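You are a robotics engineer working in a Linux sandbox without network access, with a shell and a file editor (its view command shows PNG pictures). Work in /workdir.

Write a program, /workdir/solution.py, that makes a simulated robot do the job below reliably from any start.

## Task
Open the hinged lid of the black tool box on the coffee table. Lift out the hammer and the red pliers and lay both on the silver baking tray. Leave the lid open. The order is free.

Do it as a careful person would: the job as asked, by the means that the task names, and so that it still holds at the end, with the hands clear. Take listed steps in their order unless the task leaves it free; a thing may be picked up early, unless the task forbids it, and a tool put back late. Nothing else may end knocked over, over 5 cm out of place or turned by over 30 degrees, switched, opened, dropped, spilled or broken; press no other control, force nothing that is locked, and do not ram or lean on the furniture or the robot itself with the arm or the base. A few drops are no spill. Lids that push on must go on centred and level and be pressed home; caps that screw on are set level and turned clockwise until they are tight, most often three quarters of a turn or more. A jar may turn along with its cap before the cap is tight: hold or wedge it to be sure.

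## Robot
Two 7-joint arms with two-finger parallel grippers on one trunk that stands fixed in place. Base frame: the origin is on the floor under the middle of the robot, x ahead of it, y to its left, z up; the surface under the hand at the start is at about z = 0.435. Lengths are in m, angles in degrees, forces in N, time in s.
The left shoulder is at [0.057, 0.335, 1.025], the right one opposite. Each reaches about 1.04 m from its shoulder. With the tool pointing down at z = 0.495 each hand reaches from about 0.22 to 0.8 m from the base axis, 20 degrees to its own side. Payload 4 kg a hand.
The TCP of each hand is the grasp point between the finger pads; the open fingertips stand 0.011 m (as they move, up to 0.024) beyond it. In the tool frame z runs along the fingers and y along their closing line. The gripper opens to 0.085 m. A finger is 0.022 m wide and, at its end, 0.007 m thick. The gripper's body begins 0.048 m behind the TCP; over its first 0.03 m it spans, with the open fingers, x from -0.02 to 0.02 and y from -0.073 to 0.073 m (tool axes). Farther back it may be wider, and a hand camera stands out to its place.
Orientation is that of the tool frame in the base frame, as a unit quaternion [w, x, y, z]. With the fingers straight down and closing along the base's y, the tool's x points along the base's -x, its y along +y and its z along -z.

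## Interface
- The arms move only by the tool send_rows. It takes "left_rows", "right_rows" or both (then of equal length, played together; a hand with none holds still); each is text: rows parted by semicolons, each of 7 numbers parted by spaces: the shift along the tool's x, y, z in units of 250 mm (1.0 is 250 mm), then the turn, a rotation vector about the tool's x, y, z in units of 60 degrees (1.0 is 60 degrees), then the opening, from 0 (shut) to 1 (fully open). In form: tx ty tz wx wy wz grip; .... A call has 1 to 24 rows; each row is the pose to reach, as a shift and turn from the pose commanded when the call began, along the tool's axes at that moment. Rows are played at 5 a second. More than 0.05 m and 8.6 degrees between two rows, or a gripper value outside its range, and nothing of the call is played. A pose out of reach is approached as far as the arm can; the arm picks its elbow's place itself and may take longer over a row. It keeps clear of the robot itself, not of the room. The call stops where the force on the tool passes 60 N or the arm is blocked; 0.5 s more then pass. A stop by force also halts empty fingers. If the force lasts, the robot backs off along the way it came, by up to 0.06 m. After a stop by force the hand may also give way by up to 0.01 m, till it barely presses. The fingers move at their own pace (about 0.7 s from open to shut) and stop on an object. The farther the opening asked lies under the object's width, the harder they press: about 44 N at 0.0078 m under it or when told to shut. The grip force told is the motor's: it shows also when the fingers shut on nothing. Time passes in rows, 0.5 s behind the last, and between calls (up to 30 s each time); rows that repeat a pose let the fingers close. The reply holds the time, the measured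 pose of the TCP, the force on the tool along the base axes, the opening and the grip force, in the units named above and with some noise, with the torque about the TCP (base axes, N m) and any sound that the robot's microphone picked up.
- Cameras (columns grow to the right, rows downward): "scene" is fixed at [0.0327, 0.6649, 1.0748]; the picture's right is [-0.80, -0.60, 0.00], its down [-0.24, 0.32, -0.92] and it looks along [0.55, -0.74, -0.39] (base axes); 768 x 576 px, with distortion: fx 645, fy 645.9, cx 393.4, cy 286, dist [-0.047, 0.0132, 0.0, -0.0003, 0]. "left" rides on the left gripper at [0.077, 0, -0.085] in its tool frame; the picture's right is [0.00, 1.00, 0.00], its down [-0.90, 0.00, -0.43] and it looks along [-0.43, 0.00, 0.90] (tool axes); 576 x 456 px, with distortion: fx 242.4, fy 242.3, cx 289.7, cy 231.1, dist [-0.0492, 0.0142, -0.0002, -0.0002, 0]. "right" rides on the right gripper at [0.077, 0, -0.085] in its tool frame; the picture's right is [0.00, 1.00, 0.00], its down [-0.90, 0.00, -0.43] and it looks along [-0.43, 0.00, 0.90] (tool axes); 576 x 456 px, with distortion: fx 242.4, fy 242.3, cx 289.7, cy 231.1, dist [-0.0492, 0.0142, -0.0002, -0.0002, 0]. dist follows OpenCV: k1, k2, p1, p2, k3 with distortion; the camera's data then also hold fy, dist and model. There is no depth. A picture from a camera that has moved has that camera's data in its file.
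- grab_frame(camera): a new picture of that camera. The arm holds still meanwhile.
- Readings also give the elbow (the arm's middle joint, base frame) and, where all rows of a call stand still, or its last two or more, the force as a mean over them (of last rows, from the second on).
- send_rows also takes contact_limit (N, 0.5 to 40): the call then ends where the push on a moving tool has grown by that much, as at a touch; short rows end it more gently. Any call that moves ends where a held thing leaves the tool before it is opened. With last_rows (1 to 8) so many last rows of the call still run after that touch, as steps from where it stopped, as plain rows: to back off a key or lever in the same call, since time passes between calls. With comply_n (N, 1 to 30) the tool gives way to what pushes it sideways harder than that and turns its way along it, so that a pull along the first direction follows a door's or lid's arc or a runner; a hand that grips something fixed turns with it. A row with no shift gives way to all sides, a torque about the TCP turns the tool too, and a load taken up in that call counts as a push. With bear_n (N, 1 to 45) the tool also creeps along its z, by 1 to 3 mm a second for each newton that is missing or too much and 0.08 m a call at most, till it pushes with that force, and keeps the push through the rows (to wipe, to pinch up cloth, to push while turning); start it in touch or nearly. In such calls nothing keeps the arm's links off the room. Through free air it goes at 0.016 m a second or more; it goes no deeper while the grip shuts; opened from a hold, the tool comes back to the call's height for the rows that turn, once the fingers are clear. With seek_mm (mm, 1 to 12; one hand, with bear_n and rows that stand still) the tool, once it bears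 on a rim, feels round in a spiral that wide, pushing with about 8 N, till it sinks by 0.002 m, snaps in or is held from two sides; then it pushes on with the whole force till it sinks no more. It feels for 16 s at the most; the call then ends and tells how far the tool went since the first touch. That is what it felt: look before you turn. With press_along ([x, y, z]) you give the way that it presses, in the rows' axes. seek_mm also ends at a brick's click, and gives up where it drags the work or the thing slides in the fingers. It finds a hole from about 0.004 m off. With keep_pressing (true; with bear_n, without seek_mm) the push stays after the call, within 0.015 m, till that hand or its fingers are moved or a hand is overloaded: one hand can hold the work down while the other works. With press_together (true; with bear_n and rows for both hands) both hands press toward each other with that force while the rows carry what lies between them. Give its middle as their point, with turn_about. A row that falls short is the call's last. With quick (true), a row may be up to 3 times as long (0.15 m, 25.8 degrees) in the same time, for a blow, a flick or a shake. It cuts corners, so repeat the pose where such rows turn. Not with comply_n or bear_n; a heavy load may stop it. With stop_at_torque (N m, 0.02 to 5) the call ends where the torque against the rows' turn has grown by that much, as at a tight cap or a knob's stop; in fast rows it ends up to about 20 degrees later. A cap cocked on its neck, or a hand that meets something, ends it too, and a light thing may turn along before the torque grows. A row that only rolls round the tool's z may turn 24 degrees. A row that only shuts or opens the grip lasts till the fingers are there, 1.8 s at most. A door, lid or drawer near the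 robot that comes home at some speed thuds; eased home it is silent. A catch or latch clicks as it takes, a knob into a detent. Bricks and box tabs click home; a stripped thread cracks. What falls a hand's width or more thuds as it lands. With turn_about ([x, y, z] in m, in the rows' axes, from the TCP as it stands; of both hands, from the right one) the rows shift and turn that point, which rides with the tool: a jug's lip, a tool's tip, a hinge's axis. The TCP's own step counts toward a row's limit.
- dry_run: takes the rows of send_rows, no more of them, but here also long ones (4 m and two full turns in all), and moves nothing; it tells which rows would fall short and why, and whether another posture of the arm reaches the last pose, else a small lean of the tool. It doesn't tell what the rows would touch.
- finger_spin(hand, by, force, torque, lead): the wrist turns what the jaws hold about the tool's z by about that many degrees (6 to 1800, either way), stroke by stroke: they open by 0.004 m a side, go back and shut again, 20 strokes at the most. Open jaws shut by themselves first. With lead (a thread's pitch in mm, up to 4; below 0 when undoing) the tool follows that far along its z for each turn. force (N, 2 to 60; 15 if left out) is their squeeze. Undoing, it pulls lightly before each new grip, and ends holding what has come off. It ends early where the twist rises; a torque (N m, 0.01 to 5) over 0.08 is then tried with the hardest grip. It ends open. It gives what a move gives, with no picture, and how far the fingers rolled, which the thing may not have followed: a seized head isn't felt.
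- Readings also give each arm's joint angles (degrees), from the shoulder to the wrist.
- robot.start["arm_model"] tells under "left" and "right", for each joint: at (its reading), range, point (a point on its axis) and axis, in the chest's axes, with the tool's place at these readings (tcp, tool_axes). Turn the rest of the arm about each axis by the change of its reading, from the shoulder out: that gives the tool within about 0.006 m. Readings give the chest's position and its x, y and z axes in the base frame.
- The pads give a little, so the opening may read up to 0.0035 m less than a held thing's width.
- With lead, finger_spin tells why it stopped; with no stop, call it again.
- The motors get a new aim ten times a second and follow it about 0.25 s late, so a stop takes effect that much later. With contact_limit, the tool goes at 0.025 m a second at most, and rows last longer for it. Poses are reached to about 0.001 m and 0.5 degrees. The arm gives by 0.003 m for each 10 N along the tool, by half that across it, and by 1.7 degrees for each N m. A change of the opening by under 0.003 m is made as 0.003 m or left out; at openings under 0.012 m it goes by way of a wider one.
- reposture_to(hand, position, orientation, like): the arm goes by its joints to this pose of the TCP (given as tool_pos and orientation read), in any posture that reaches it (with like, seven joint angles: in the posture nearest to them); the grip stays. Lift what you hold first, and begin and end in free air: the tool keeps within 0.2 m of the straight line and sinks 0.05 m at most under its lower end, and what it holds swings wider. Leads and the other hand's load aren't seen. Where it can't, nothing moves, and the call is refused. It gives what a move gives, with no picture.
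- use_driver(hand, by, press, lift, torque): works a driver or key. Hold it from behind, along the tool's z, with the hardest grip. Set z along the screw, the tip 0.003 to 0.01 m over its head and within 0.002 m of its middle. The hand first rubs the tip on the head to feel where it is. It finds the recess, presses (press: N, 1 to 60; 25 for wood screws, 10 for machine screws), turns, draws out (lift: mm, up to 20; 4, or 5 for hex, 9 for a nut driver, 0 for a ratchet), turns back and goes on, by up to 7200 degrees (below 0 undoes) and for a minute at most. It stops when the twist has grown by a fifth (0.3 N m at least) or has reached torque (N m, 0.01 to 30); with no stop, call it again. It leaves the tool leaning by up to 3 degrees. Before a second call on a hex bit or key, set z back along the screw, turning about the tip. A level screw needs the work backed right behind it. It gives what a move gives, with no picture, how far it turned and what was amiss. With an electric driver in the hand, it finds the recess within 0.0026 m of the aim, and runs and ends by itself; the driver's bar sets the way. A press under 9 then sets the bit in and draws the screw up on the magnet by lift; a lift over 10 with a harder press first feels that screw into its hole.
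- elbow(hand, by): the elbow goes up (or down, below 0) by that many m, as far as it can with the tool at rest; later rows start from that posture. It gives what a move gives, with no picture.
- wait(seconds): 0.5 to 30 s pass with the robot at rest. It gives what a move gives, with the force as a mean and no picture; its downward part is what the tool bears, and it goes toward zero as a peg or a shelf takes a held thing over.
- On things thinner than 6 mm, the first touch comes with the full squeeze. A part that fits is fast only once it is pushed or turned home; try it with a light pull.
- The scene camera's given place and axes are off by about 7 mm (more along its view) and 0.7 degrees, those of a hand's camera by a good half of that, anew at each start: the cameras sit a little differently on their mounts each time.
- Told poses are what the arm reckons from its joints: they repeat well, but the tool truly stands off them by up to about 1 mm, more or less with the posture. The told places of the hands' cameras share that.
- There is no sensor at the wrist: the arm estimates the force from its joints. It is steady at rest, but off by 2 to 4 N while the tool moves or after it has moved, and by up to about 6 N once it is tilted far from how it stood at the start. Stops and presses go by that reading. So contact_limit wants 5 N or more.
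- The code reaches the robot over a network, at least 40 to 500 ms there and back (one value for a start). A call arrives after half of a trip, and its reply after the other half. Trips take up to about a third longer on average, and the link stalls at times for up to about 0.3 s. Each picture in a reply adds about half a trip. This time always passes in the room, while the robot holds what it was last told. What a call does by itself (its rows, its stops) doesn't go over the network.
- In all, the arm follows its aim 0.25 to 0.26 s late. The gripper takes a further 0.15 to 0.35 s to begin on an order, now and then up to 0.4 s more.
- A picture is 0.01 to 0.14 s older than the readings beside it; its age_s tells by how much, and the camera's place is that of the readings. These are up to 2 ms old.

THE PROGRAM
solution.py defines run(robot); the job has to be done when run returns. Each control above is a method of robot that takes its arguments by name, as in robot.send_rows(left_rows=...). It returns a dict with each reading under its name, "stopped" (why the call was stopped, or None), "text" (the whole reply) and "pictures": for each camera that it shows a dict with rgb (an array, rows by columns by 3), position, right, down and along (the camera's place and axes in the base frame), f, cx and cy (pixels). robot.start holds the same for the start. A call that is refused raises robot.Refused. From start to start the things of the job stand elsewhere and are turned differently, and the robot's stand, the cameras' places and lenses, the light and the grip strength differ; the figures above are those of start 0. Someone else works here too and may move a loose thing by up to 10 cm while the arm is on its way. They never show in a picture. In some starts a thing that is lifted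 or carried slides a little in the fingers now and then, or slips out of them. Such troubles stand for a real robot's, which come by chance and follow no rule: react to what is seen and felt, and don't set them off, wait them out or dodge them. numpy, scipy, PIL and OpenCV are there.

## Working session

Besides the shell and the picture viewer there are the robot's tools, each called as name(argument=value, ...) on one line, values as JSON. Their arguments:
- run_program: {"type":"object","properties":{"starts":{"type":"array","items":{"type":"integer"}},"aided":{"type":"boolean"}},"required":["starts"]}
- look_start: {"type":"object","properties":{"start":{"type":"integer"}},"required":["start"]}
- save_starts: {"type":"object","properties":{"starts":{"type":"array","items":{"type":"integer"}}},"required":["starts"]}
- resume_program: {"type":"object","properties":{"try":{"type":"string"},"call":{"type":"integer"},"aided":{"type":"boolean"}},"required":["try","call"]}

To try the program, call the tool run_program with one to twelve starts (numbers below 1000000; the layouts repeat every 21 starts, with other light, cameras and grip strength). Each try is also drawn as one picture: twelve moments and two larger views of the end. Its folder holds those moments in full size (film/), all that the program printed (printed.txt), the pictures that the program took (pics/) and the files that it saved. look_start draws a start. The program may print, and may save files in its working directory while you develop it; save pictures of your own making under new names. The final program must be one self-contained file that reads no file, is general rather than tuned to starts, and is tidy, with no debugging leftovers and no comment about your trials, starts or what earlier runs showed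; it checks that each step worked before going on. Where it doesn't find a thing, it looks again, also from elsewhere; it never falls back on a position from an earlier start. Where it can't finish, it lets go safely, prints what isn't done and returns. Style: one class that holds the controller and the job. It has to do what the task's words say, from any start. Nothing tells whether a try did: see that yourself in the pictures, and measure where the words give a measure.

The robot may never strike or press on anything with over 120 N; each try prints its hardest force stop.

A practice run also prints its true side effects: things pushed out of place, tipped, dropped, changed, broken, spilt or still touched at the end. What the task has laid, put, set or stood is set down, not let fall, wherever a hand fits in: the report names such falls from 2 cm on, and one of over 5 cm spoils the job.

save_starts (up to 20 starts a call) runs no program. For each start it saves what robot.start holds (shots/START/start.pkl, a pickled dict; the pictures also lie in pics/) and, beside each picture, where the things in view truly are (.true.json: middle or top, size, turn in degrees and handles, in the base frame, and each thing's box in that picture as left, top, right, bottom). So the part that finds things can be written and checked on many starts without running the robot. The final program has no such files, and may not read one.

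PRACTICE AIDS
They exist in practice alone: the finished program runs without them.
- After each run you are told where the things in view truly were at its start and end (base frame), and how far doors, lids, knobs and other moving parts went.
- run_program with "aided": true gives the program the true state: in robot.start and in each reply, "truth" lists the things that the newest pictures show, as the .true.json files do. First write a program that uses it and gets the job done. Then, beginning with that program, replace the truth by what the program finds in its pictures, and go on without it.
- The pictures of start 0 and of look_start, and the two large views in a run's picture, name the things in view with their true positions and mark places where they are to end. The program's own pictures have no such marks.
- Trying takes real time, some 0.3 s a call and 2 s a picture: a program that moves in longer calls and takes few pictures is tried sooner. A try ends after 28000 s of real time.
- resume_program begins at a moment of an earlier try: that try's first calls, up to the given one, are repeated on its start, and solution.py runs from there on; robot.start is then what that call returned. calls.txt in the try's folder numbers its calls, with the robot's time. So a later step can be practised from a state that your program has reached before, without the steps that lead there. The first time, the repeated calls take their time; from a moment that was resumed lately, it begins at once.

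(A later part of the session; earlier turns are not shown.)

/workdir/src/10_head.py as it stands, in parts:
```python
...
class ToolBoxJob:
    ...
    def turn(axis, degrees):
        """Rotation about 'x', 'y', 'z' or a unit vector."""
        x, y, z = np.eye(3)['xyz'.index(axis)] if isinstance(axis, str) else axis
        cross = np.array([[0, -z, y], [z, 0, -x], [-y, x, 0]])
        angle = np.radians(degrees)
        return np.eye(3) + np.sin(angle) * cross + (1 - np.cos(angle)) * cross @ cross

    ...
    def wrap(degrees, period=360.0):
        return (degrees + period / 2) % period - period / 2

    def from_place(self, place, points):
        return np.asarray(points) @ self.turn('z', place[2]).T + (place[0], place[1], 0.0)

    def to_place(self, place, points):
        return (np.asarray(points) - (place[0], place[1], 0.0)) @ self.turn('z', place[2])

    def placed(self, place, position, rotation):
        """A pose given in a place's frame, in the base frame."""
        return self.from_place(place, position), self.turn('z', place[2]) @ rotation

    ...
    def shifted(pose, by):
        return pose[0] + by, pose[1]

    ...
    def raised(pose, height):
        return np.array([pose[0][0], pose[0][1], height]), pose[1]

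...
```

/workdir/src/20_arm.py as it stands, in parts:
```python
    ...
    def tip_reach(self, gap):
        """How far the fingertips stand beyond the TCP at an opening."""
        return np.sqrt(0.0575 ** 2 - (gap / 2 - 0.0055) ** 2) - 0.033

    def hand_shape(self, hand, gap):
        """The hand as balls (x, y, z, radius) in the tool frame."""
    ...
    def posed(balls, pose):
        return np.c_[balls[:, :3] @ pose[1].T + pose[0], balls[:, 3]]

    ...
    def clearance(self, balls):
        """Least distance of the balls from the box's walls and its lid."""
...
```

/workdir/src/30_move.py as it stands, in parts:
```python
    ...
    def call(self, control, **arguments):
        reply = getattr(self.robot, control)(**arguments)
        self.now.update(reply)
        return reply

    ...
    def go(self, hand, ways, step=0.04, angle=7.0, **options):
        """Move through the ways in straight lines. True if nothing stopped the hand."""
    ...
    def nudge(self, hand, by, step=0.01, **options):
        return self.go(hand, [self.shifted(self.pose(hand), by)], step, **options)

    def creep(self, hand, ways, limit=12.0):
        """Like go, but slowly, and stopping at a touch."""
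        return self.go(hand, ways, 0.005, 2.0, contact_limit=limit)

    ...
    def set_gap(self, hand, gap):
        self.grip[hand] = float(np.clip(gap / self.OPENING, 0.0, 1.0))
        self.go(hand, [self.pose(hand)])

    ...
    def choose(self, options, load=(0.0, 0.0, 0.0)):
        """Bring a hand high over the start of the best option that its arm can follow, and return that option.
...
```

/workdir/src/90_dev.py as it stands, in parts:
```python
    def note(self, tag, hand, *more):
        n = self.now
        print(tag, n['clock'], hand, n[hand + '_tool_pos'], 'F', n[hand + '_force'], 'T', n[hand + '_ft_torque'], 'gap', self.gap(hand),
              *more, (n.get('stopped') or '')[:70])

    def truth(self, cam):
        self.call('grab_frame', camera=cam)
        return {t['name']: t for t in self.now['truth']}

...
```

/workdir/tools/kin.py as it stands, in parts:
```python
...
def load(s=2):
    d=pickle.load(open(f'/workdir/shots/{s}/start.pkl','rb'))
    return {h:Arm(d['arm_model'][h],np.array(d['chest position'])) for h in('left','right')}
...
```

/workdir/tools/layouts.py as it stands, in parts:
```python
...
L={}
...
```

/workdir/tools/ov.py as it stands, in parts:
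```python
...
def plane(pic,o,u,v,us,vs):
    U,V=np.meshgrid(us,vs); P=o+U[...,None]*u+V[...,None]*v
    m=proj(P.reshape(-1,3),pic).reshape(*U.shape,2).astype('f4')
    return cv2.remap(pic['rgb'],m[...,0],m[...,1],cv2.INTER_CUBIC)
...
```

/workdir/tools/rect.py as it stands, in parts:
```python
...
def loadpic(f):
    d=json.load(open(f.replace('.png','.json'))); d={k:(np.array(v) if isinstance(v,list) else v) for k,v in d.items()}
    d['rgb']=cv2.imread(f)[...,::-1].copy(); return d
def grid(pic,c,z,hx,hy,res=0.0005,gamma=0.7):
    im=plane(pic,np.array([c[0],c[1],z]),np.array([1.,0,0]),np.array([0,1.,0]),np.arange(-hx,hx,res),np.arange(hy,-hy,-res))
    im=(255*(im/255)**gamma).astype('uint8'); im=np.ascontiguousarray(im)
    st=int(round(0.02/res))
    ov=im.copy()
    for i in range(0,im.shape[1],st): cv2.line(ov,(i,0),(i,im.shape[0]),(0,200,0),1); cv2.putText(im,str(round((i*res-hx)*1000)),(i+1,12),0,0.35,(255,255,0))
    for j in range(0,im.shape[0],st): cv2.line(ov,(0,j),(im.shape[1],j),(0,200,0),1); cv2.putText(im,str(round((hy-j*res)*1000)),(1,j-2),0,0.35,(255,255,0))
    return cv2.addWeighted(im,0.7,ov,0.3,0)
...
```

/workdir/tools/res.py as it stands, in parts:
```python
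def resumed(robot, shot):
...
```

```bash
cd /workdir && cat src/30_move.py src/50_lid.py src/90_dev.py tools/res.py tools/d3.py tools/d4.py tools/off.py
```

```text
    # --------------------------------------------------------------- moves

    def call(self, control, **arguments):
        reply = getattr(self.robot, control)(**arguments)
        self.now.update(reply)
        return reply

    def pose(self, hand):
        w, x, y, z = self.now[hand + '_orientation']
        return np.array(self.now[hand + '_tool_pos']), Rotation.from_quat([x, y, z, w]).as_matrix()

    def force(self, hand):
        return np.array(self.now[hand + '_force'])

    def gap(self, hand):
        return self.now[hand + '_finger_gap']

    def rows(self, hand, start, poses):
        lines = []
        for position, rotation in poses:
            row = (*(start[1].T @ (position - start[0]) / 0.25),
                   *(self.rotvec(start[1].T @ rotation) / 60.0), self.grip[hand])
            lines.append(' '.join('%.5f' % value for value in row))
        return {hand + '_rows': ';'.join(lines)}

    def is_at(self, hand, pose, within=0.008):
        position, rotation = self.pose(hand)
        return (np.linalg.norm(position - pose[0]) < within
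                and np.linalg.norm(self.rotvec(rotation.T @ pose[1])) < 500 * within)

    def go(self, hand, ways, step=0.04, angle=7.0, **options):
        """Move through the ways in straight lines. True if nothing stopped the hand."""
        start = self.pose(hand)
        poses = self.between(start, ways, step, angle)
        while poses:
            part, poses = poses[:24], poses[24:]
            if self.call('send_rows', **self.rows(hand, start, part), **options)['stopped']:
                return False
            start = part[-1]
            if not self.is_at(hand, start, 0.02):
                return False
        return True

    def nudge(self, hand, by, step=0.01, **options):
        return self.go(hand, [self.shifted(self.pose(hand), by)], step, **options)

    def creep(self, hand, ways, limit=12.0):
        """Like go, but slowly, and stopping at a touch."""
        return self.go(hand, ways, 0.005, 2.0, contact_limit=limit)

    def feel(self, hand, by, limit=6.0):
        """Creep by the shift until the hand touches something. True if it did."""
        goal = self.shifted(self.pose(hand), by)
        self.go(hand, [goal], 0.002, contact_limit=limit)
        return 'force' in (self.now['stopped'] or '')

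    def set_gap(self, hand, gap):
        self.grip[hand] = float(np.clip(gap / self.OPENING, 0.0, 1.0))
        self.go(hand, [self.pose(hand)])

    def in_reach(self, hand, ways):
        start = self.pose(hand)
        poses = self.between(start, ways, 0.2, 30.0)
        if len(poses) > 24:
            poses = ways[:24]
        try:
            return 'every row is in reach' in self.robot.dry_run(**self.rows(hand, start, poses))['text']
        except self.robot.Refused:
            return False

    def reposture(self, hand, pose, joints):
        x, y, z, w = Rotation.from_matrix(pose[1]).as_quat()
        try:
            self.call('reposture_to', hand=hand, position=pose[0].tolist(),
                      orientation=[w, x, y, z], like=joints.tolist())
        except self.robot.Refused:
            return False
        return self.is_at(hand, pose)

    def rise(self, hand):
        """Straight up to the height at which the hand may travel."""
        if self.pose(hand)[0][2] < self.SAFE - 0.01:
            self.go(hand, [self.raised(self.pose(hand), self.SAFE)])
        return self.pose(hand)[0][2] > self.SAFE - 0.03

    def choose(self, options, load=(0.0, 0.0, 0.0)):
        """Bring a hand high over the start of the best option that its arm can follow, and return that option.

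        An option is (cost, hand, ways, anything else).
        """
        ranked = []
        for option in sorted(options, key=lambda option: option[0]):
            cost, hand, ways = option[:3]
            if len(ranked) >= 4 and cost > ranked[0][0]:
                break
            ways = [self.raised(ways[0], max(self.SAFE, ways[0][0][2])), *ways]
            for effort, joints in self.ranked_postures(hand, ways, load)[:2]:
                ranked.append((cost + effort, joints, ways, option))
            ranked.sort(key=lambda entry: entry[0])
        for _, joints, ways, option in ranked[:8]:
            hand = option[1]
            self.log('choose', hand, round(_, 2), round(option[0], 2), joints.round().tolist())
            if self.rise(hand) and self.reposture(hand, ways[0], joints) and self.in_reach(hand, ways[1:]):
                return option
        return None

    def park(self, hand):
        pose = np.array(self.PARK[hand]), self.DOWN
        return self.is_at(hand, pose) or bool(self.choose([(0.0, hand, [pose])]))

    # ------------------------------------------------------------- the lid

    def box_axes(self):
        """The box's hinge line and front, and the sign of its end that is nearer to the robot."""
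        along, front, _ = self.turn('z', self.box[2]).T
        return along, front, -np.sign(along[:2] @ self.box[:2])

    def wall_pose(self, side, along, finger, rotation):
        """A point of the open hand just under the rim, a little way off the box's front (side 1) or back (-1)."""
        point = np.array([along, side * (self.BOX_HALF[1] + 0.026), self.RIM - 0.005])
        return self.placed(self.box, point - rotation @ finger, rotation)

    def touch_wall(self, options, inward, load):
        """Set the fingertips against a wall. Gives the option taken, or None if the wall is not where it was seen."""
        self.set_gap(options[0][1], self.OPENING)
        option = self.choose(options, load)
        if option is None:
            return None
        hand, pose = option[1], option[2][0]
        touched = (self.go(hand, [self.shifted(pose, -0.02 * inward + (0.0, 0.0, 0.1))]) and self.creep(hand, [pose])
                   and self.feel(hand, 0.04 * inward) and (self.pose(hand)[0] - pose[0]) @ inward > 0.008)
        return option if touched else None

    def free_catch(self, behind, ahead, push):
        """Lift the lid's tab past its catch, which may hold more than the box weighs.

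        One hand backs the box. The other pins its front with one finger and rolls about it, so
        that its second finger comes up under the tab.
        """
        _, front, near = self.box_axes()
        pinning = np.array([0.011, -near * 0.046, 0.011])
        lifting = np.array([0.011, near * 0.0495, 0.011])
        rolled = lambda pose, by: self.swung(pose, pose[0] + pose[1] @ pinning, self.turn(front, near * by))
        backs, pries = [], []
        for lean, flip in itertools.product((35.0, 50.0), (1.0, -1.0)):
            rotation = self.turn('x', lean) @ self.DOWN @ self.turn('z', 90.0 * flip)
            pose = self.wall_pose(-1, near * 0.085, np.array([0.011 * flip, 0.0, 0.011]), rotation)
            backs.append((lean / 100.0 - flip / 5.0, behind, [pose, self.shifted(pose, 0.03 * front)]))
        for roll in (26.0, 19.0, 12.0):
            rotation = (self.turn('y', near * roll) @ self.turn('z', -near * 3.5) @ self.turn('x', -60.0)
                        @ self.DOWN @ self.turn('z', -90.0))
            pose = self.wall_pose(1, -near * 0.015, lifting, rotation)
            pries.append((-roll / 70.0, ahead, [pose, rolled(self.shifted(pose, -0.035 * front), 14.0)], roll))
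        backed = self.touch_wall(backs, front, -push * front)
        backing = self.pose(behind)
        option = backed and self.touch_wall(pries, -front, push * front - (0.0, 0.0, 14.0))
        if option:
            for angles in (np.zeros(8), np.r_[np.zeros(4), np.linspace(1.0, 18.0 + option[3] / 5.0, 20)]):
                start = self.pose(ahead)
                self.call('send_rows', **self.rows(ahead, start, [rolled(start, angle) for angle in angles]),
                          bear_n=push, press_along=(start[1].T @ -front).tolist(), keep_pressing=True)
                self.note('pry', ahead, self.now[ahead + '_joint angles'], (self.to_place(self.box, [self.pose(ahead)[0] + self.pose(ahead)[1] @ f for f in (pinning, lifting)]) * 1000).round(1).tolist())
        if self.pose(ahead)[0][2] < self.SAFE - 0.05:
            self.nudge(ahead, 0.05 * front, 0.004)
        if backed:
            self.go(behind, [backing], 0.003)
        if self.pose(behind)[0][2] < self.SAFE - 0.05:
            self.nudge(behind, -0.03 * front)
        self.rise(ahead)
        self.rise(behind)
        return bool(option)

    def lid_arc(self, grasp, angles):
        hinge = self.from_place(self.box, self.HINGE)
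        return [self.swung(grasp, hinge, self.turn(self.box_axes()[0], angle)) for angle in angles]

    def swing_lid(self, hand):
        """Take the lid by its bar and swing it open. False if it is missed or still caught."""
        along, _, near = self.box_axes()
        options = []
        for lean, shift in itertools.product((0.0, 12.0, 25.0, 38.0), (0.03, -0.03)):
            rotation = self.turn('y', near * lean) @ self.DOWN @ self.turn('z', 90.0 + 90.0 * near)
            grasp = (near * shift, 0.0, self.BAR_TOP + 0.009), rotation
            options.append((lean / 200.0, hand, self.lid_arc(self.placed(self.box, *grasp), range(2, 103, 10)), grasp))
        self.set_gap(hand, 0.055)
        option = self.choose(options, (0.0, 0.0, -6.0))
        if option is None:
            return False
        grasp = self.lid_arc(self.placed(self.box, *option[3]), [2.0])[0]
        if not (self.go(hand, [self.shifted(grasp, (0.0, 0.0, 0.08))]) and self.creep(hand, [grasp])):
            return False
        self.set_gap(hand, 0.0)
        idle, height = self.force(hand), self.pose(hand)[0][2]
        angle = lambda: 2.0 + self.rotvec(self.pose(hand)[1] @ grasp[1].T) @ along

        def swing(goal, step):
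            by = goal - angle()
            return self.go(hand, self.lid_arc(self.pose(hand), np.linspace(0.0, by, int(abs(by) / step) + 2)[1:]))

        self.note('bar', hand)
        free = 0.012 < self.gap(hand) < 0.032 and swing(9.0, 1.0)
        self.note('bar up', hand, idle, angle())
        free = free and idle[2] - self.force(hand)[2] < 14.0 and self.pose(hand)[0][2] > height + 0.0075
        opened = free and all(swing(goal, 3.0) and self.gap(hand) > 0.012 for goal in (35.0, 60.0, 85.0, 102.0))
        self.note('swung', hand, angle())
        if not opened and self.gap(hand) > 0.012:
            swing(2.0, 2.0)
        self.set_gap(hand, 0.045)
        self.nudge(hand, -0.07 * self.pose(hand)[1][:, 2])
        self.lid_angle = self.LID_OPEN if opened else 0.0
        return opened

    def note(self, tag, hand, *more):
        n = self.now
        print(tag, n['clock'], hand, n[hand + '_tool_pos'], 'F', n[hand + '_force'], 'T', n[hand + '_ft_torque'], 'gap', self.gap(hand),
              *more, (n.get('stopped') or '')[:70])

    def truth(self, cam):
        self.call('grab_frame', camera=cam)
        return {t['name']: t for t in self.now['truth']}

    def log(self, *what):
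        print(*what)


def resumed(robot, shot):
    import pickle
    class R:
        pass
    r = R(); r.start = pickle.load(open('/workdir/shots/%d/start.pkl' % shot, 'rb'))
    b = ToolBoxJob(r); b.robot = robot
    b.call('wait', seconds=0.5)
    for h in b.HANDS: b.grip[h] = min(1.0, b.gap(h) / 0.085)
    return b


def run(robot):
    b = ToolBoxJob(robot)
    lid=[t for t in robot.start['truth'] if 'lid' in t['name']][0]
    b.box=np.array([*lid['centre'][:2],0.0])
    print('pry', b.free_catch('right','left',30.0))
    b.park('left')
    T=b.truth('right'); print(T['tool box lid']['now'])
    b.box=np.array([*T['tool box']['centre'][:2],b.wrap(T['tool box']['yaw'],180)]) if 'tool box' in T else np.array([*T['tool box lid']['centre'][:2],0])
    print('swing', b.swing_lid('right'))
    b.park('right')
    print(bool(b.choose([(0,'left',[b.placed(b.box,(0.0,0.03,0.8),b.DOWN)])])))
    b.truth('left')


def run(robot):
    b = resumed(robot, 4); h='left'
    def tell(*names):
        T=b.truth(h)
        for n in names:
            t=T.get(n)
            print('   ',n,t and (np.round(b.to_place(b.box,t['centre']),4).tolist(),t['yaw'],t['tilt'],t['foot_top_z']))
        return T
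    T=b.truth(h); b.box=np.array([0.426,0.059,-2.0]); b.lid_angle=105
    P=np.array([*T['pliers']['centre'][:2],b.wrap(T['pliers']['yaw'],180)])
    R=b.turn('x',18)@b.DOWN@b.turn('z',90)
    edge=np.array([-0.011,0,0.024])
    at=lambda x,y,z,R=R: b.placed(P,np.array([x,y,z])-R@edge,R)
    for x,ys in ((0.07,(-0.03,-0.02,-0.01,0.0)),(0.035,(-0.03,-0.02,-0.01,0.0)),(-0.005,(-0.03,-0.02,-0.01,0.0)),(-0.04,(-0.02,-0.01,0.0))):
      for y in ys:
        d=at(x,y,0.462)
        b.go(h,[d],0.01); t=b.feel(h,[0,0,-0.03],5); p=b.pose(h); print(x,y,t,b.to_place(P,p[0]+p[1]@edge).round(4)); b.go(h,[d],0.01)
    T=tell('pliers')
    P=np.array([*T['pliers']['centre'][:2],b.wrap(T['pliers']['yaw'],180)])
    b.go(h,[at(-0.035,-0.003,0.462)],0.01); b.feel(h,[0,0,-0.03],5); b.note('on',h)
    s=b.pose(h); z=(s[0]+s[1]@edge)[2]
    end=at(-0.035,-0.06,z,b.turn('x',8)@b.DOWN@b.turn('z',90))
    b.call('send_rows',**b.rows(h,s,[s]*4+b.between(s,[end],0.004,2)),bear_n=8,press_along=(s[1].T@[0,0,-1]).tolist()); b.note('dragged',h)
    b.nudge(h,[0,0,0.05]); tell('pliers')
import sys,pickle,time,itertools,numpy as np
sys.path.insert(0,'/workdir/tools')
from layouts import L
def build(*parts):
    ns={}; exec(compile(''.join(open('/workdir/src/'+p).read() for p in parts),'job','exec'),ns); return ns['ToolBoxJob']
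class Fake:
    def __init__(s,n): s.start=pickle.load(open(f'/workdir/shots/{n}/start.pkl','rb'))
```

```bash
cd /workdir && cat tools/rect.py tools/ov.py tools/v1.py tools/mont.py tools/layouts.py; ls runs/019_start62 runs/019_start62/pics; cat runs/019_start62/printed.txt; cat shots/0/pics/000_left.true.json | head -80; cat tools/p6.py tools/p5.py
```

```text
import sys,json; sys.path.insert(0,'tools')
from ov import *
def loadpic(f):
    d=json.load(open(f.replace('.png','.json'))); d={k:(np.array(v) if isinstance(v,list) else v) for k,v in d.items()}
    d['rgb']=cv2.imread(f)[...,::-1].copy(); return d
def grid(pic,c,z,hx,hy,res=0.0005,gamma=0.7):
    im=plane(pic,np.array([c[0],c[1],z]),np.array([1.,0,0]),np.array([0,1.,0]),np.arange(-hx,hx,res),np.arange(hy,-hy,-res))
    im=(255*(im/255)**gamma).astype('uint8'); im=np.ascontiguousarray(im)
    st=int(round(0.02/res))
    ov=im.copy()
    for i in range(0,im.shape[1],st): cv2.line(ov,(i,0),(i,im.shape[0]),(0,200,0),1); cv2.putText(im,str(round((i*res-hx)*1000)),(i+1,12),0,0.35,(255,255,0))
    for j in range(0,im.shape[0],st): cv2.line(ov,(0,j),(im.shape[1],j),(0,200,0),1); cv2.putText(im,str(round((hy-j*res)*1000)),(1,j-2),0,0.35,(255,255,0))
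    return cv2.addWeighted(im,0.7,ov,0.3,0)
if __name__=='__main__':
    a=grid(loadpic('runs/006_start0/pics/036_left.png'),(0.404,0.059),0.452,0.22,0.12,0.0004)
    b=grid(loadpic('runs/006_start1/pics/044_left.png'),(0.572,0.109),0.452,0.22,0.12,0.0004)
    cv2.imwrite('out/a.jpg',np.vstack([a,b])[...,::-1])
import sys; sys.path.insert(0,'tools')
from kin import *
import cv2
def proj(P,pic):
    C=(np.atleast_2d(P)-pic['position'])@np.array([pic['right'],pic['down'],pic['along']]).T
    x,y=C[:,0]/C[:,2],C[:,1]/C[:,2]; k1,k2,p1,p2,k3=pic['dist']; r=x*x+y*y; s=1+k1*r+k2*r*r+k3*r**3
    return np.c_[pic['f']*(x*s+2*p1*x*y+p2*(r+2*x*x))+pic['cx'],pic['fy']*(y*s+p1*(r+2*y*y)+2*p2*x*y)+pic['cy']]
def plane(pic,o,u,v,us,vs):
    U,V=np.meshgrid(us,vs); P=o+U[...,None]*u+V[...,None]*v
    m=proj(P.reshape(-1,3),pic).reshape(*U.shape,2).astype('f4')
    return cv2.remap(pic['rgb'],m[...,0],m[...,1],cv2.INTER_CUBIC)
if __name__=='__main__':
    tiles=[]
    for s in range(40):
        d=pickle.load(open(f'shots/{s}/start.pkl','rb')); pic=d['pictures']['scene']
        for h in ('left','right'):
            p=np.array(d[h+'_tool_pos']); v=p+[0,0,0.1]-pic['position']; n=np.linalg.norm(v); v/=n
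            uv=proj(p+[0,0,0.22],pic)[0]
            if 0<uv[1]<576 and 50<uv[0]<720 and abs(v[2])<0.45:
                for ax,k in ((1,'xz'),(0,'yz')):
                    if abs(v[ax])>0.9: tiles.append((k,-abs(v[ax]),s,h,p,pic))
    out=[]
    for k in('xz','yz'):
        for t in sorted([t for t in tiles if t[0]==k],key=lambda t:t[1])[:2]:
            _,sc,s,h,p,pic=t; print(k,sc,s,h)
            u=np.array([-1.,0,0]) if k=='xz' else np.array([0,1.,0])
            im=plane(pic,p,u,np.array([0,0,1.]),np.arange(-.12,.14,.0005),np.arange(.30,-.03,-.0005))
            im=(255*(im/255)**0.6).astype('uint8')
            for i in range(0,im.shape[1],40): cv2.line(im,(i,0),(i,im.shape[0]),(255,0,0) if i==240 else (0,200,0),1); cv2.putText(im,str(i//2-120),(i+1,12),0,0.35,(255,0,0))
            for j in range(0,im.shape[0],40): cv2.line(im,(0,j),(im.shape[1],j),(0,200,0),1); cv2.putText(im,str(300-j//2),(1,j-2),0,0.35,(255,0,0))
            out.append(im)
    cv2.imwrite('out/a.jpg',np.hstack(out)[...,::-1])
from rect import *
from layouts import L
tiles=[]
for s in range(0,24):
    d=pickle.load(open(f'/workdir/shots/{s}/start.pkl','rb')); c=L[s]['tool box lid']['centre']
    pic=d['pictures']['left' if s%2 else 'right']
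    im=plane(pic,np.array([c[0],c[1],0.61]),np.array([1.,0,0]),np.array([0,1.,0]),np.arange(-.26,.26,.0013),np.arange(.16,-.16,-.0013))
    g=im.astype('f4'); im=np.clip(255*(g/np.percentile(g,97))**0.6,0,255).astype('uint8'); cv2.putText(im,str(s),(3,14),0,0.5,(255,255,0)); tiles.append(im)
cv2.imwrite('/workdir/out/a.jpg',np.vstack([np.hstack(tiles[i:i+4]) for i in range(0,24,4)])[...,::-1])
import sys
from PIL import Image, ImageDraw
out=sys.argv[1]; cols=int(sys.argv[2]); w=int(sys.argv[3]); fs=sys.argv[4:]
h=int(w*0.79)
W=Image.new('RGB',(cols*w,((len(fs)+cols-1)//cols)*h))
for i,f in enumerate(fs):
    im=Image.open(f).convert('RGB'); s=min(w/im.width,h/im.height); im=im.resize((int(im.width*s),int(im.height*s)),Image.LANCZOS)
    ImageDraw.Draw(im).text((4,4),'/'.join(f.split('/')[-3:]),fill=(255,255,0))
    W.paste(im,((i%cols)*w,(i//cols)*h))
W.save(out,quality=92)
import json,glob,pickle,numpy as np
L={}
for s in range(40):
    T={}
    for f in glob.glob(f'/workdir/shots/{s}/pics/*.true.json'):
        d=json.load(open(f)); d=d if isinstance(d,list) else d.get('things',d)
        for t in d: T[t['name']]=t
    L[s]=T
if __name__=='__main__':
    for s in range(40):
        T=L[s]; d=pickle.load(open(f'/workdir/shots/{s}/start.pkl','rb'))
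        l=T.get('tool box lid'); t=T.get('baking tray')
        print(s,l and l['centre'],t and (t['centre'],t['yaw']),t and round(t['centre'][1]-l['centre'][1],3),d['chest position'],np.round(d['chest axes'][0],3),d['left_tool_pos'],d['right_tool_pos'])
runs/019_start62:
calls.txt
film
film.png
pics
printed.txt
solution.py

runs/019_start62/pics:
000_left.json
000_left.png
000_right.json
000_right.png
000_scene.json
000_scene.png
031_right.json
031_right.png
057_left.json
057_left.png
choose right 0.87 0.15 [-28.0, 38.0, -60.0, 132.0, 1.0, 12.0, 68.0]
choose left 1.13 -0.17 [-71.0, 79.0, -75.0, 131.0, -148.0, -22.0, -99.0]
pry 44.6 left [0.3928, 0.1663, 0.538] F [-7.0, 26.3, -1.6] T [-0.21, -0.14, -0.56] gap 0.0864 [-64.4, 116.6, -46.9, 104.5, -128.0, -16.7, -76.7] [[-76.5, 88.7, 532.1], [16.9, 91.8, 552.0]] 
pry 50.3 left [0.391, 0.1629, 0.5493] F [-3.3, 28.8, -9.1] T [0.09, -0.16, -0.58] gap 0.0857 [-72.3, 120.6, -41.9, 110.5, -115.0, -4.9, -65.5] [[-73.2, 85.1, 527.8], [7.5, 88.5, 578.9]] 
pry True
choose left 0.1 0.0 [-61.0, 31.0, -60.0, 108.0, -148.0, -59.0, -12.0]
2.4
choose right 0.2 0.0 [23.0, 45.0, -45.0, 88.0, -146.0, -60.0, -78.0]
bar 88.9 right [0.3979, 0.0569, 0.646] F [-0.4, -2.1, 1.4] T [-0.34, 0.23, 0.06] gap 0.0218 
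bar up 91.3 right [0.3974, 0.0467, 0.6566] F [-1.1, 1.9, -6.3] T [-0.38, -0.43, -0.28] gap 0.0218 [-0.4 -2.1  1.4] 8.948299011716067 
swung 101.1 right [0.39, -0.1483, 0.6473] F [-2.3, 12.4, -4.8] T [-0.05, 0.14, -0.36] gap 0.0218 102.17999948827311 
swing True
choose right 0.1 0.0 [-61.0, 31.0, -60.0, 108.0, -148.0, -59.0, -12.0]
choose left 0.0 0 [13.0, 33.0, -30.0, 102.0, 21.0, 50.0, 130.0]
True
{"time_s": 0.0, "things": [{"name": "tool box lid", "centre": [0.406, 0.061, 0.602], "handles": [[0.406, 0.167, 0.565]], "moves": "turns", "axis": [1.0, 0.0, 0.0], "pivot": [0.406, -0.046, 0.559], "now": -0.0, "shut_open": [0.0, 105.0], "box": [39, -2, 234, 193]}, {"name": "baking tray", "centre": [0.59, -0.287, 0.444], "size": [0.39, 0.27, 0.018], "yaw": -3.0, "tilt": 0, "foot_top_z": [0.435, 0.453], "box": [-4, 63, 126, 244]}]}from off import *
np.set_printoptions(precision=2,suppress=True)
J=build('10_head.py','20_arm.py','30_move.py','50_lid.py','90_dev.py')
class K(J):
    def set_gap(s,*a): pass
    def rise(s,h): return True
    def reposture(s,h,p,j): s.j=j; return True
    def in_reach(s,*a): return True
    def touch_wall(s,options,inward,load):
        t=time.time(); o=s.choose(options,load)
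        if o:
            q=s.j; st=[]
            ways=[s.raised(o[2][0],0.87)]+o[2]
            for p in s.between(ways[0],ways[1:],0.12,7):
                q=s.solve(o[1],p,q); _,pts,ax=s.forward(o[1],q); st.append(s.strain(pts,ax,p,load))
            print('     ',np.array(st[-3:]),q.round(),pts[3],round(time.time()-t,1))
        return o if o and o[1]=='right' else None
    def nudge(s,*a): pass
    def go(s,*a): pass
for s in (0,10,9,16,1,2,7,12,4,19,13,15):
    b=K(Fake(s)); c=L[s]['tool box lid']['centre']; b.box=np.array([c[0],c[1],0]); print(s,c)
    b.free_catch('right','left',30.0)
from off import *
np.set_printoptions(precision=1,suppress=True)
J=build('10_head.py','20_arm.py','30_move.py')
b=J(Fake(4))
for h,q0,q1 in [('left',[-31.3,62.9,-30.4,75.4,-35.9,63.9,121.6],[-23.8,100.6,-28.4,52.8,-33.1,55.7,136.4]),
 ('left',[-48.2,46.9,-27.5,126.5,131.3,-48.9,-23.5],[-44.4,98.8,-24.3,104.4,128.3,-26.6,2.8]),
 ('right',[-11.7,26.1,-28.5,133.0,122.5,-26.2,-50.3],[-25.7,104.6,-50.6,120.1,143.2,33.7,-29.6]),
 ('right',[-11.5,50.2,-31.3,81.8,-14.9,48.0,90.8],[-6.1,87.0,-30.6,71.8,-10.6,24.1,103.6]),
 ('left',[-44.9,100.2,-25.5,108.1,126.7,-21.0,6.6],[-67.2,114.9,-37.2,115.6,133.7,4.1,29.3]),
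 ('left',[-45.4,100.6,-25.7,108.1,126.4,-20.8,7.1],[-65.5,112.1,-36.1,116.0,133.7,-0.6,29.7]),
 ('left',[-27.1,100.2,-21.9,45.7,145.2,-64.9,-39.1],[-33.3,98.1,-27.9,59.0,142.6,-52.1,-17.8])]:
    q=np.array(q0); a=b.forward(h,q)[0]; z=b.forward(h,np.array(q1))[0]
    for p in b.between(a,[z],0.12,22): q=b.solve(h,p,q)
    print(q,np.array(q1),(b.forward(h,q)[1][3]*100),(b.forward(h,np.array(q1))[1][3]*100))
```

```bash
cd /workdir && ls runs/019_start*/pics/*left.png runs/006_start*/pics/*.png | tr '\n' ' '; python3 tools/mont.py out/a.jpg 2 760 runs/019_start62/pics/057_left.png $(ls runs/019_start42/pics/0[5-9]*_left.png | tail -1) $(ls runs/019_start15/pics/0[5-9]*_left.png| tail -1) $(ls runs/019_start4/pics/0[5-9]*_left.png| tail -1)
```

```text
runs/006_start0/pics/000_left.png runs/006_start0/pics/000_right.png runs/006_start0/pics/000_scene.png runs/006_start0/pics/002_right.png runs/006_start0/pics/004_left.png runs/006_start0/pics/007_left.png runs/006_start0/pics/011_right.png runs/006_start0/pics/013_right.png runs/006_start0/pics/031_right.png runs/006_start0/pics/034_left.png runs/006_start0/pics/036_left.png runs/006_start1/pics/000_left.png runs/006_start1/pics/000_right.png runs/006_start1/pics/000_scene.png runs/006_start1/pics/002_right.png runs/006_start1/pics/004_left.png runs/006_start1/pics/007_left.png runs/006_start1/pics/011_right.png runs/006_start1/pics/014_right.png runs/006_start1/pics/039_right.png runs/006_start1/pics/042_left.png runs/006_start1/pics/044_left.png runs/006_start10/pics/000_left.png runs/006_start10/pics/000_right.png runs/006_start10/pics/000_scene.png runs/006_start10/pics/002_right.png runs/006_start10/pics/004_left.png runs/006_start10/pics/007_left.png runs/006_start10/pics/011_right.png runs/006_start10/pics/013_right.png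 runs/006_start10/pics/033_right.png runs/006_start10/pics/035_left.png runs/006_start10/pics/038_left.png runs/006_start13/pics/000_left.png runs/006_start13/pics/000_right.png runs/006_start13/pics/000_scene.png runs/006_start13/pics/002_right.png runs/006_start13/pics/004_left.png runs/006_start13/pics/007_left.png runs/006_start13/pics/011_right.png runs/006_start13/pics/013_right.png runs/006_start13/pics/041_right.png runs/006_start13/pics/043_left.png runs/006_start13/pics/046_left.png runs/006_start4/pics/000_left.png runs/006_start4/pics/000_right.png runs/006_start4/pics/000_scene.png runs/006_start4/pics/002_right.png runs/006_start4/pics/004_left.png runs/006_start4/pics/007_left.png runs/006_start4/pics/011_right.png runs/006_start4/pics/013_right.png runs/006_start4/pics/041_right.png runs/006_start4/pics/043_left.png runs/006_start4/pics/046_left.png runs/006_start7/pics/000_left.png runs/006_start7/pics/000_right.png runs/006_start7/pics/000_scene.png runs/006_start7/pics/002_right.png runs/006_start7/pics/004_left.png runs/006_start7/pics/007_left.png runs/006_start7/pics/011_right.png runs/006_start7/pics/014_right.png runs/006_start7/pics/042_right.png runs/006_start7/pics/045_left.png runs/006_start7/pics/047_left.png runs/019_start15/pics/000_left.png runs/019_start15/pics/056_left.png runs/019_start4/pics/000_left.png runs/019_start4/pics/056_left.png runs/019_start42/pics/000_left.png runs/019_start42/pics/057_left.png runs/019_start62/pics/000_left.png runs/019_start62/pics/057_left.png 
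```

View /workdir/out/a.jpg

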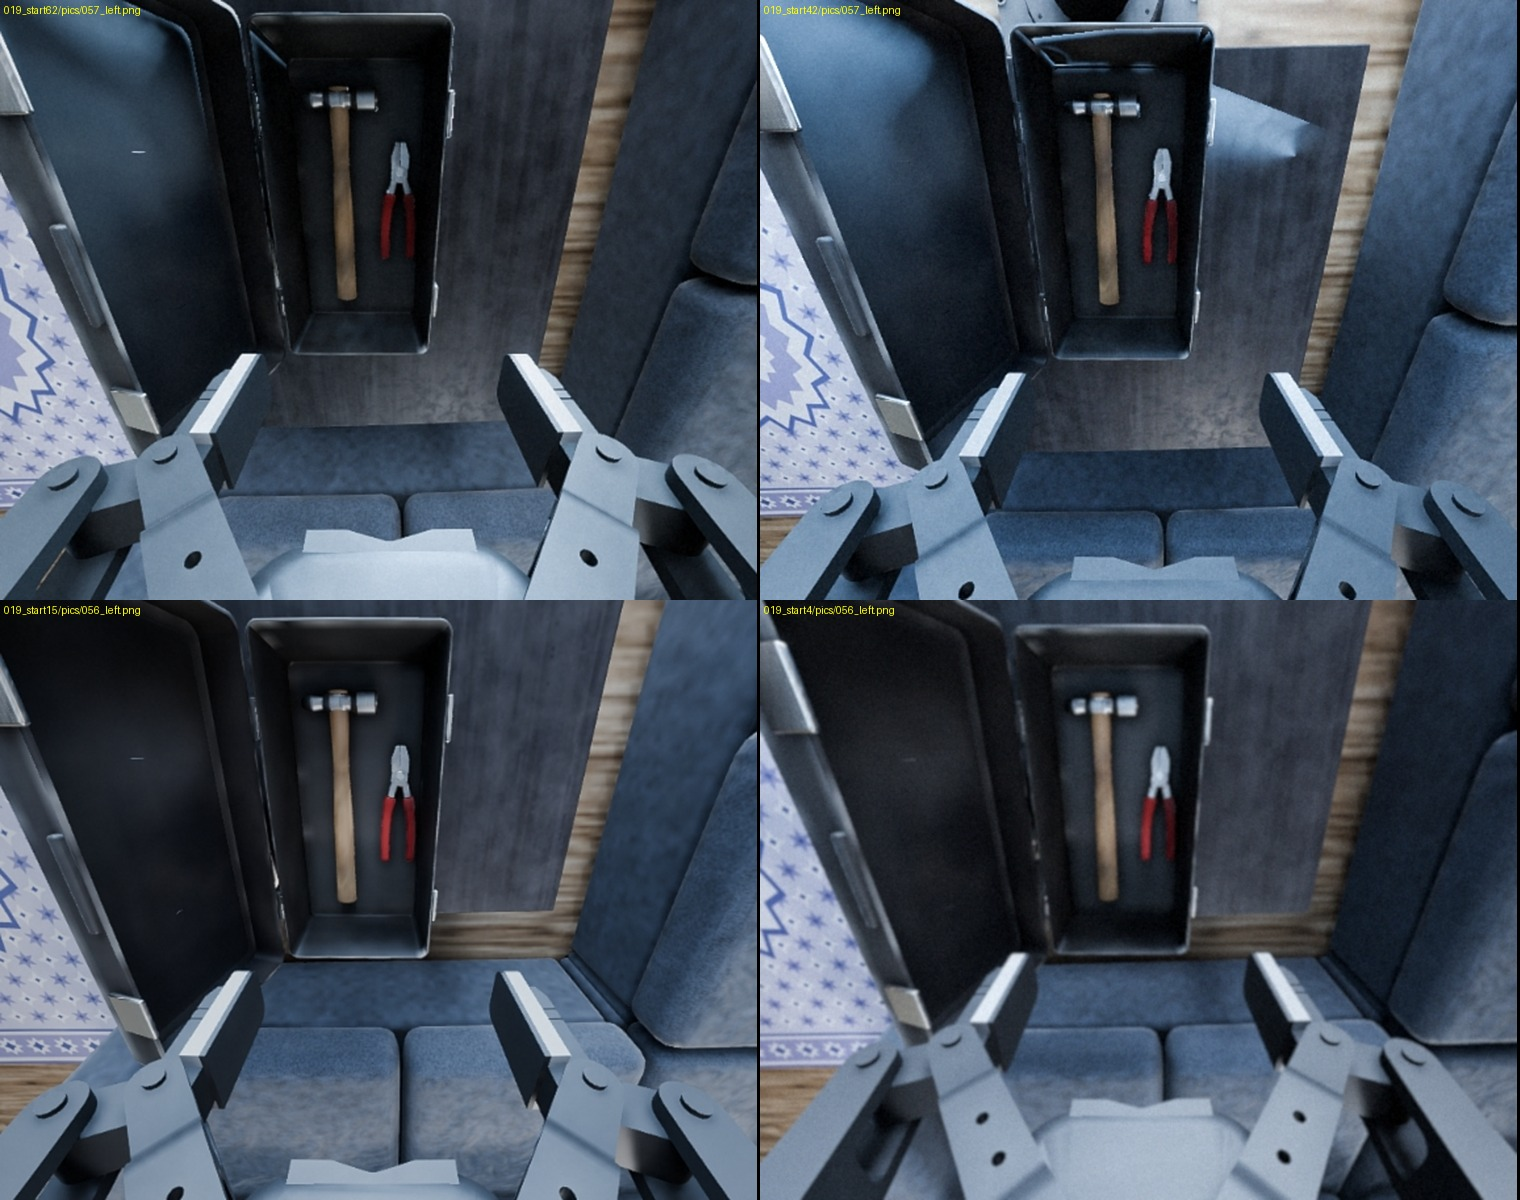

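```bash
cd /workdir && ls runs/020_start62/pics runs/021_start62/pics | grep png | tr '\n' ' '; cat runs/021_start62/printed.txt; cat > tools/v2.py <<'E'
from rect import *
import sys
a=grid(loadpic('runs/006_start1/pics/044_left.png'),(0.572,0.109+0.058),0.450,0.12,0.06,0.0002)
cv2.imwrite('out/a.jpg',a[...,::-1])
E
python3 tools/v2.py; cat runs/006_start1/pics/044_left.json; ls runs/006_start1/pics/
```

```text
058_left.png 060_left.png 069_left.png 072_left.png 076_left.png 080_left.png 085_left.png 113_left.png 092_left.png 144_left.png 150_left.png 0.07 -0.03 True [ 0.0708 -0.03    0.4515]
0.07 -0.02 True [ 0.0702 -0.0199  0.4388]
0.07 -0.01 True [ 0.071  -0.0098  0.4451]
0.07 0.0 True [6.950e-02 1.000e-04 4.485e-01]
0.035 -0.03 True [ 0.0355 -0.0297  0.4525]
0.035 -0.02 True [ 0.0347 -0.0197  0.44  ]
0.035 -0.01 True [ 0.0349 -0.0097  0.4459]
0.035 0.0 True [3.450e-02 3.000e-04 4.492e-01]
-0.005 -0.03 True [-0.0046 -0.0298  0.4529]
-0.005 -0.02 True [-0.0054 -0.0202  0.4543]
-0.005 -0.01 True [-0.0046 -0.0097  0.4496]
-0.005 0.0 True [-5.400e-03  1.000e-04  4.528e-01]
-0.04 -0.02 True [-0.0395 -0.0202  0.4484]
-0.04 -0.01 True [-0.0396 -0.0098  0.4493]
-0.04 0.0 True [-0.0401  0.0005  0.4499]
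    pliers ([-0.0004, 0.068, 0.447], 177.0, 1, [0.437, 0.456])
on 264.4 left [0.3931, 0.1281, 0.476] F [-0.4, -0.5, 1.6] T [0.38, -0.08, 0.22] gap 0.0 stopped in row 9 (left hand): the force on the tool changed by as much
dragged 268.5 left [0.391, 0.0806, 0.4739] F [-0.9, 4.3, 6.1] T [0.28, -0.47, 0.09] gap 0.0 
    pliers ([-0.0051, 0.0328, 0.447], -161.0, 1, [0.437, 0.456])
{"position": [0.4751, 0.132, 0.7442], "right": [0.0004, 1.0, 0.001], "down": [0.9034, -0.0008, 0.4288], "along": [0.4288, 0.0007, -0.9034], "f": 242.4, "cx": 289.7, "cy": 231.1, "fy": 242.3, "dist": [-0.0492, 0.0142, -0.0002, -0.0002, 0], "model": "radial", "age_s": 0.028}000_left.json
000_left.png
000_right.json
000_right.png
000_scene.json
000_scene.png
002_right.json
002_right.png
004_left.json
004_left.png
007_left.json
007_left.png
011_right.json
011_right.png
014_right.json
014_right.png
039_right.json
039_right.png
042_left.json
042_left.png
044_left.json
044_left.png
```

View /workdir/out/a.jpg

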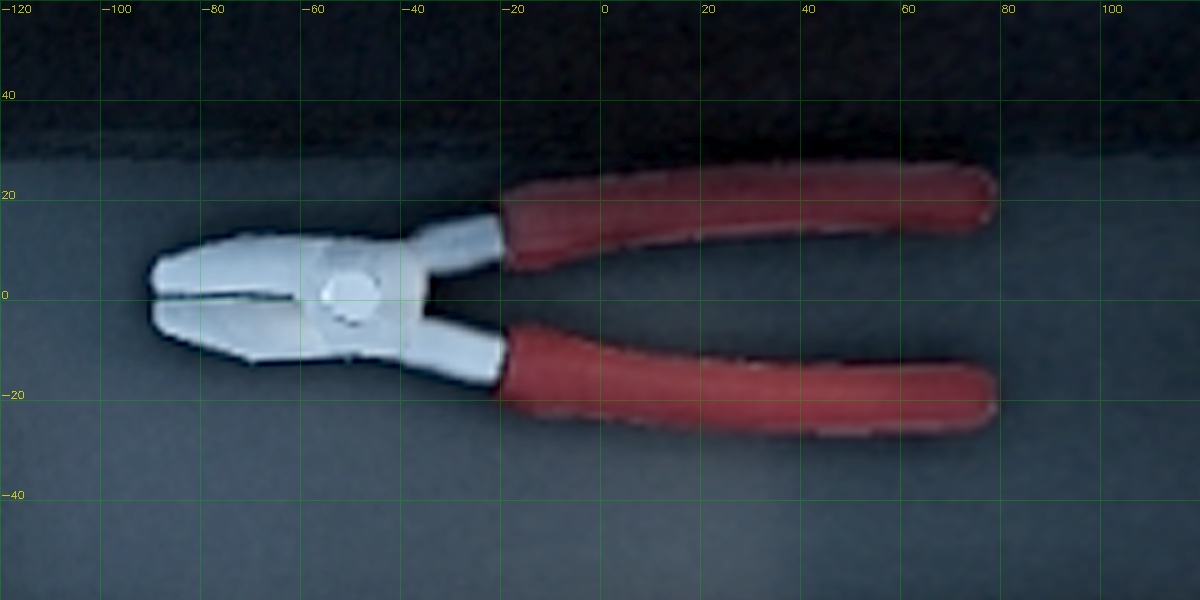

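```bash
cd /workdir && cat > tools/d5.py <<'E'


def run(robot):
    b = resumed(robot, 20); h='left'
    def tell(*names):
        T=b.truth(h)
        for n in names:
            t=T.get(n)
            print('   ',n,t and (np.round(b.to_place(b.box,t['centre']),4).tolist(),t['yaw'],t['tilt'],t['foot_top_z']))
        return T
    T=b.truth(h); t=T['tool box']; b.box=np.array([*t['centre'][:2],b.wrap(t['yaw'],180)]); b.lid_angle=105
    tell('pliers')
    P=np.array([*T['pliers']['centre'][:2],b.wrap(T['pliers']['yaw'],180)]); P[:2]=b.from_place(P,(0,-0.009,0))[:2]
    gap=0.028
    for x in (0.012,):
        best=None
        for roll in (0,4,8,12,16):
          for flip in (0,180):
            R=b.turn('x',roll)@b.DOWN@b.turn('z',flip)
            g=b.placed(P,np.array([x,-0.018,0.4425])-R@(0,0,b.tip_reach(gap)),R)
            c=min(b.clearance(b.posed(b.hand_shape(h,gap),b.raised(g,g[0][2]+dz))) for dz in (0,0.03,0.06,0.09,0.12,0.15))
            print(roll,flip,round(c,4))
            if c>0.007 and best is None: best=g
        g=best
        b.set_gap(h,gap)
        print(bool(b.choose([(0,h,[g])])))
        b.go(h,[b.shifted(g,(0,0,0.13))]); print(b.creep(h,[g])); b.note('down',h); tell('pliers')
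        b.set_gap(h,0.0); b.note('shut',h); print(b.now[h+'_gripper_force']); tell('pliers')
        b.call('wait',seconds=0.5); b.note('w',h)
        b.nudge(h,(0,0,0.04)); b.call('wait',seconds=1); b.note('up',h); tell('pliers')
        b.go(h,[b.raised(g,0.87)]); b.note('up',h); tell('pliers')
        b.nudge(h,(0.1,0.1,0),0.04); b.nudge(h,(-0.1,-0.1,0),0.04); b.call('wait',seconds=10); b.note('up',h); tell('pliers')
E
cat src/10_head.py src/20_arm.py src/30_move.py src/50_lid.py src/90_dev.py tools/res.py tools/d5.py > solution.py
```

```text
(no output)
```

resume_program(try="019_start62", call=41, aided=true)

```text
start 62: the program ran to its end; ended at 179 s after 22 calls; force stops 0; side effects: pliers/arm is still touched; picture: runs/022_start62/film.png
truly, at the start (base frame, m): tool box lid middle [0.424, 0.061, 0.602], turned to -0.0 degrees (shut 0.0, open 105.0); baking tray middle [0.402, -0.23, 0.444], turned 7.0 degrees
truly, at the end (base frame, m): tool box lid middle [0.42, -0.116, 0.652], turned to 105.0 degrees (shut 0.0, open 105.0); hammer middle [0.425, 0.034, 0.455], turned 178.0 degrees; baking tray middle [0.402, -0.23, 0.444], turned 7.0 degrees; pliers middle [0.423, 0.123, 0.85], turned -175.0 degrees; tool box middle [0.426, 0.059, 0.496], turned 178.0 degrees
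truly, parts that move: tool box lid turns from 0 (shut) to 105 (open) degrees: -0 at the start, -0 to 105 on the way, 105 at the end
    pliers ([-0.0003, 0.067, 0.447], 178.0, 1, [0.437, 0.456])
0 0 -0.0078
0 180 -0.0078
4 0 -0.0045
4 180 -0.0045
8 0 0.0025
8 180 0.0025
12 0 0.0098
12 180 0.0098
16 0 0.0172
16 180 0.0172
choose left 0.0 0 [20.0, 38.0, -30.0, 94.0, -150.0, -64.0, -60.0]
True
True
down 154.4 left [0.4397, 0.0937, 0.4658] F [-0.3, 0.1, 0.9] T [-0.03, -0.02, 0.13] gap 0.0286 
    pliers ([-0.0003, 0.067, 0.447], 178.0, 1, [0.437, 0.456])
shut 156.1 left [0.4396, 0.0953, 0.4661] F [-0.3, 2.2, 2.4] T [0.08, -0.02, 0.17] gap 0.0153 
40.8
    pliers ([-0.0043, 0.0649, 0.447], -175.0, 1, [0.437, 0.456])
w 157.8 left [0.4395, 0.0952, 0.4661] F [-0.5, 2.0, 2.4] T [0.1, -0.02, 0.18] gap 0.0153 
up 161.2 left [0.4393, 0.0937, 0.5058] F [-0.5, 0.7, -3.9] T [-0.03, -0.04, 0.17] gap 0.0153 
    pliers ([-0.0042, 0.0639, 0.486], -175.0, 1, [0.477, 0.495])
up 164.4 left [0.438, 0.0935, 0.8705] F [0.5, -0.8, -4.4] T [0.21, 0.08, 0.08] gap 0.0153 
    pliers ([-0.0052, 0.0629, 0.851], -175.0, 1, [0.842, 0.86])
up 178.7 left [0.4381, 0.094, 0.8698] F [0.6, -0.1, -3.5] T [-0.1, 0.22, 0.21] gap 0.0153 
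    pliers ([-0.0052, 0.0639, 0.85], -175.0, 1, [0.841, 0.859])
```

```bash
cd /workdir && cat > tools/v3.py <<'E'
from rect import *
from layouts import L
tiles=[]
for s in range(0,30):
    d=pickle.load(open(f'/workdir/shots/{s}/start.pkl','rb')); t=L[s]['baking tray']; c=t['centre']
    pic=d['pictures']['right']; a=np.radians(t['yaw'])
    im=plane(pic,np.array([c[0],c[1],0.45]),np.array([np.cos(a),np.sin(a),0]),np.array([-np.sin(a),np.cos(a),0]),np.arange(-.27,.27,.0017),np.arange(.2,-.2,-.0017))
    im=np.ascontiguousarray(im); cv2.putText(im,str(s),(3,14),0,0.5,(255,255,0)); tiles.append(im)
cv2.imwrite('/workdir/out/a.jpg',np.vstack([np.hstack(tiles[i:i+5]) for i in range(0,30,5)])[...,::-1])
E
python3 tools/v3.py
```

```text
(no output)
```

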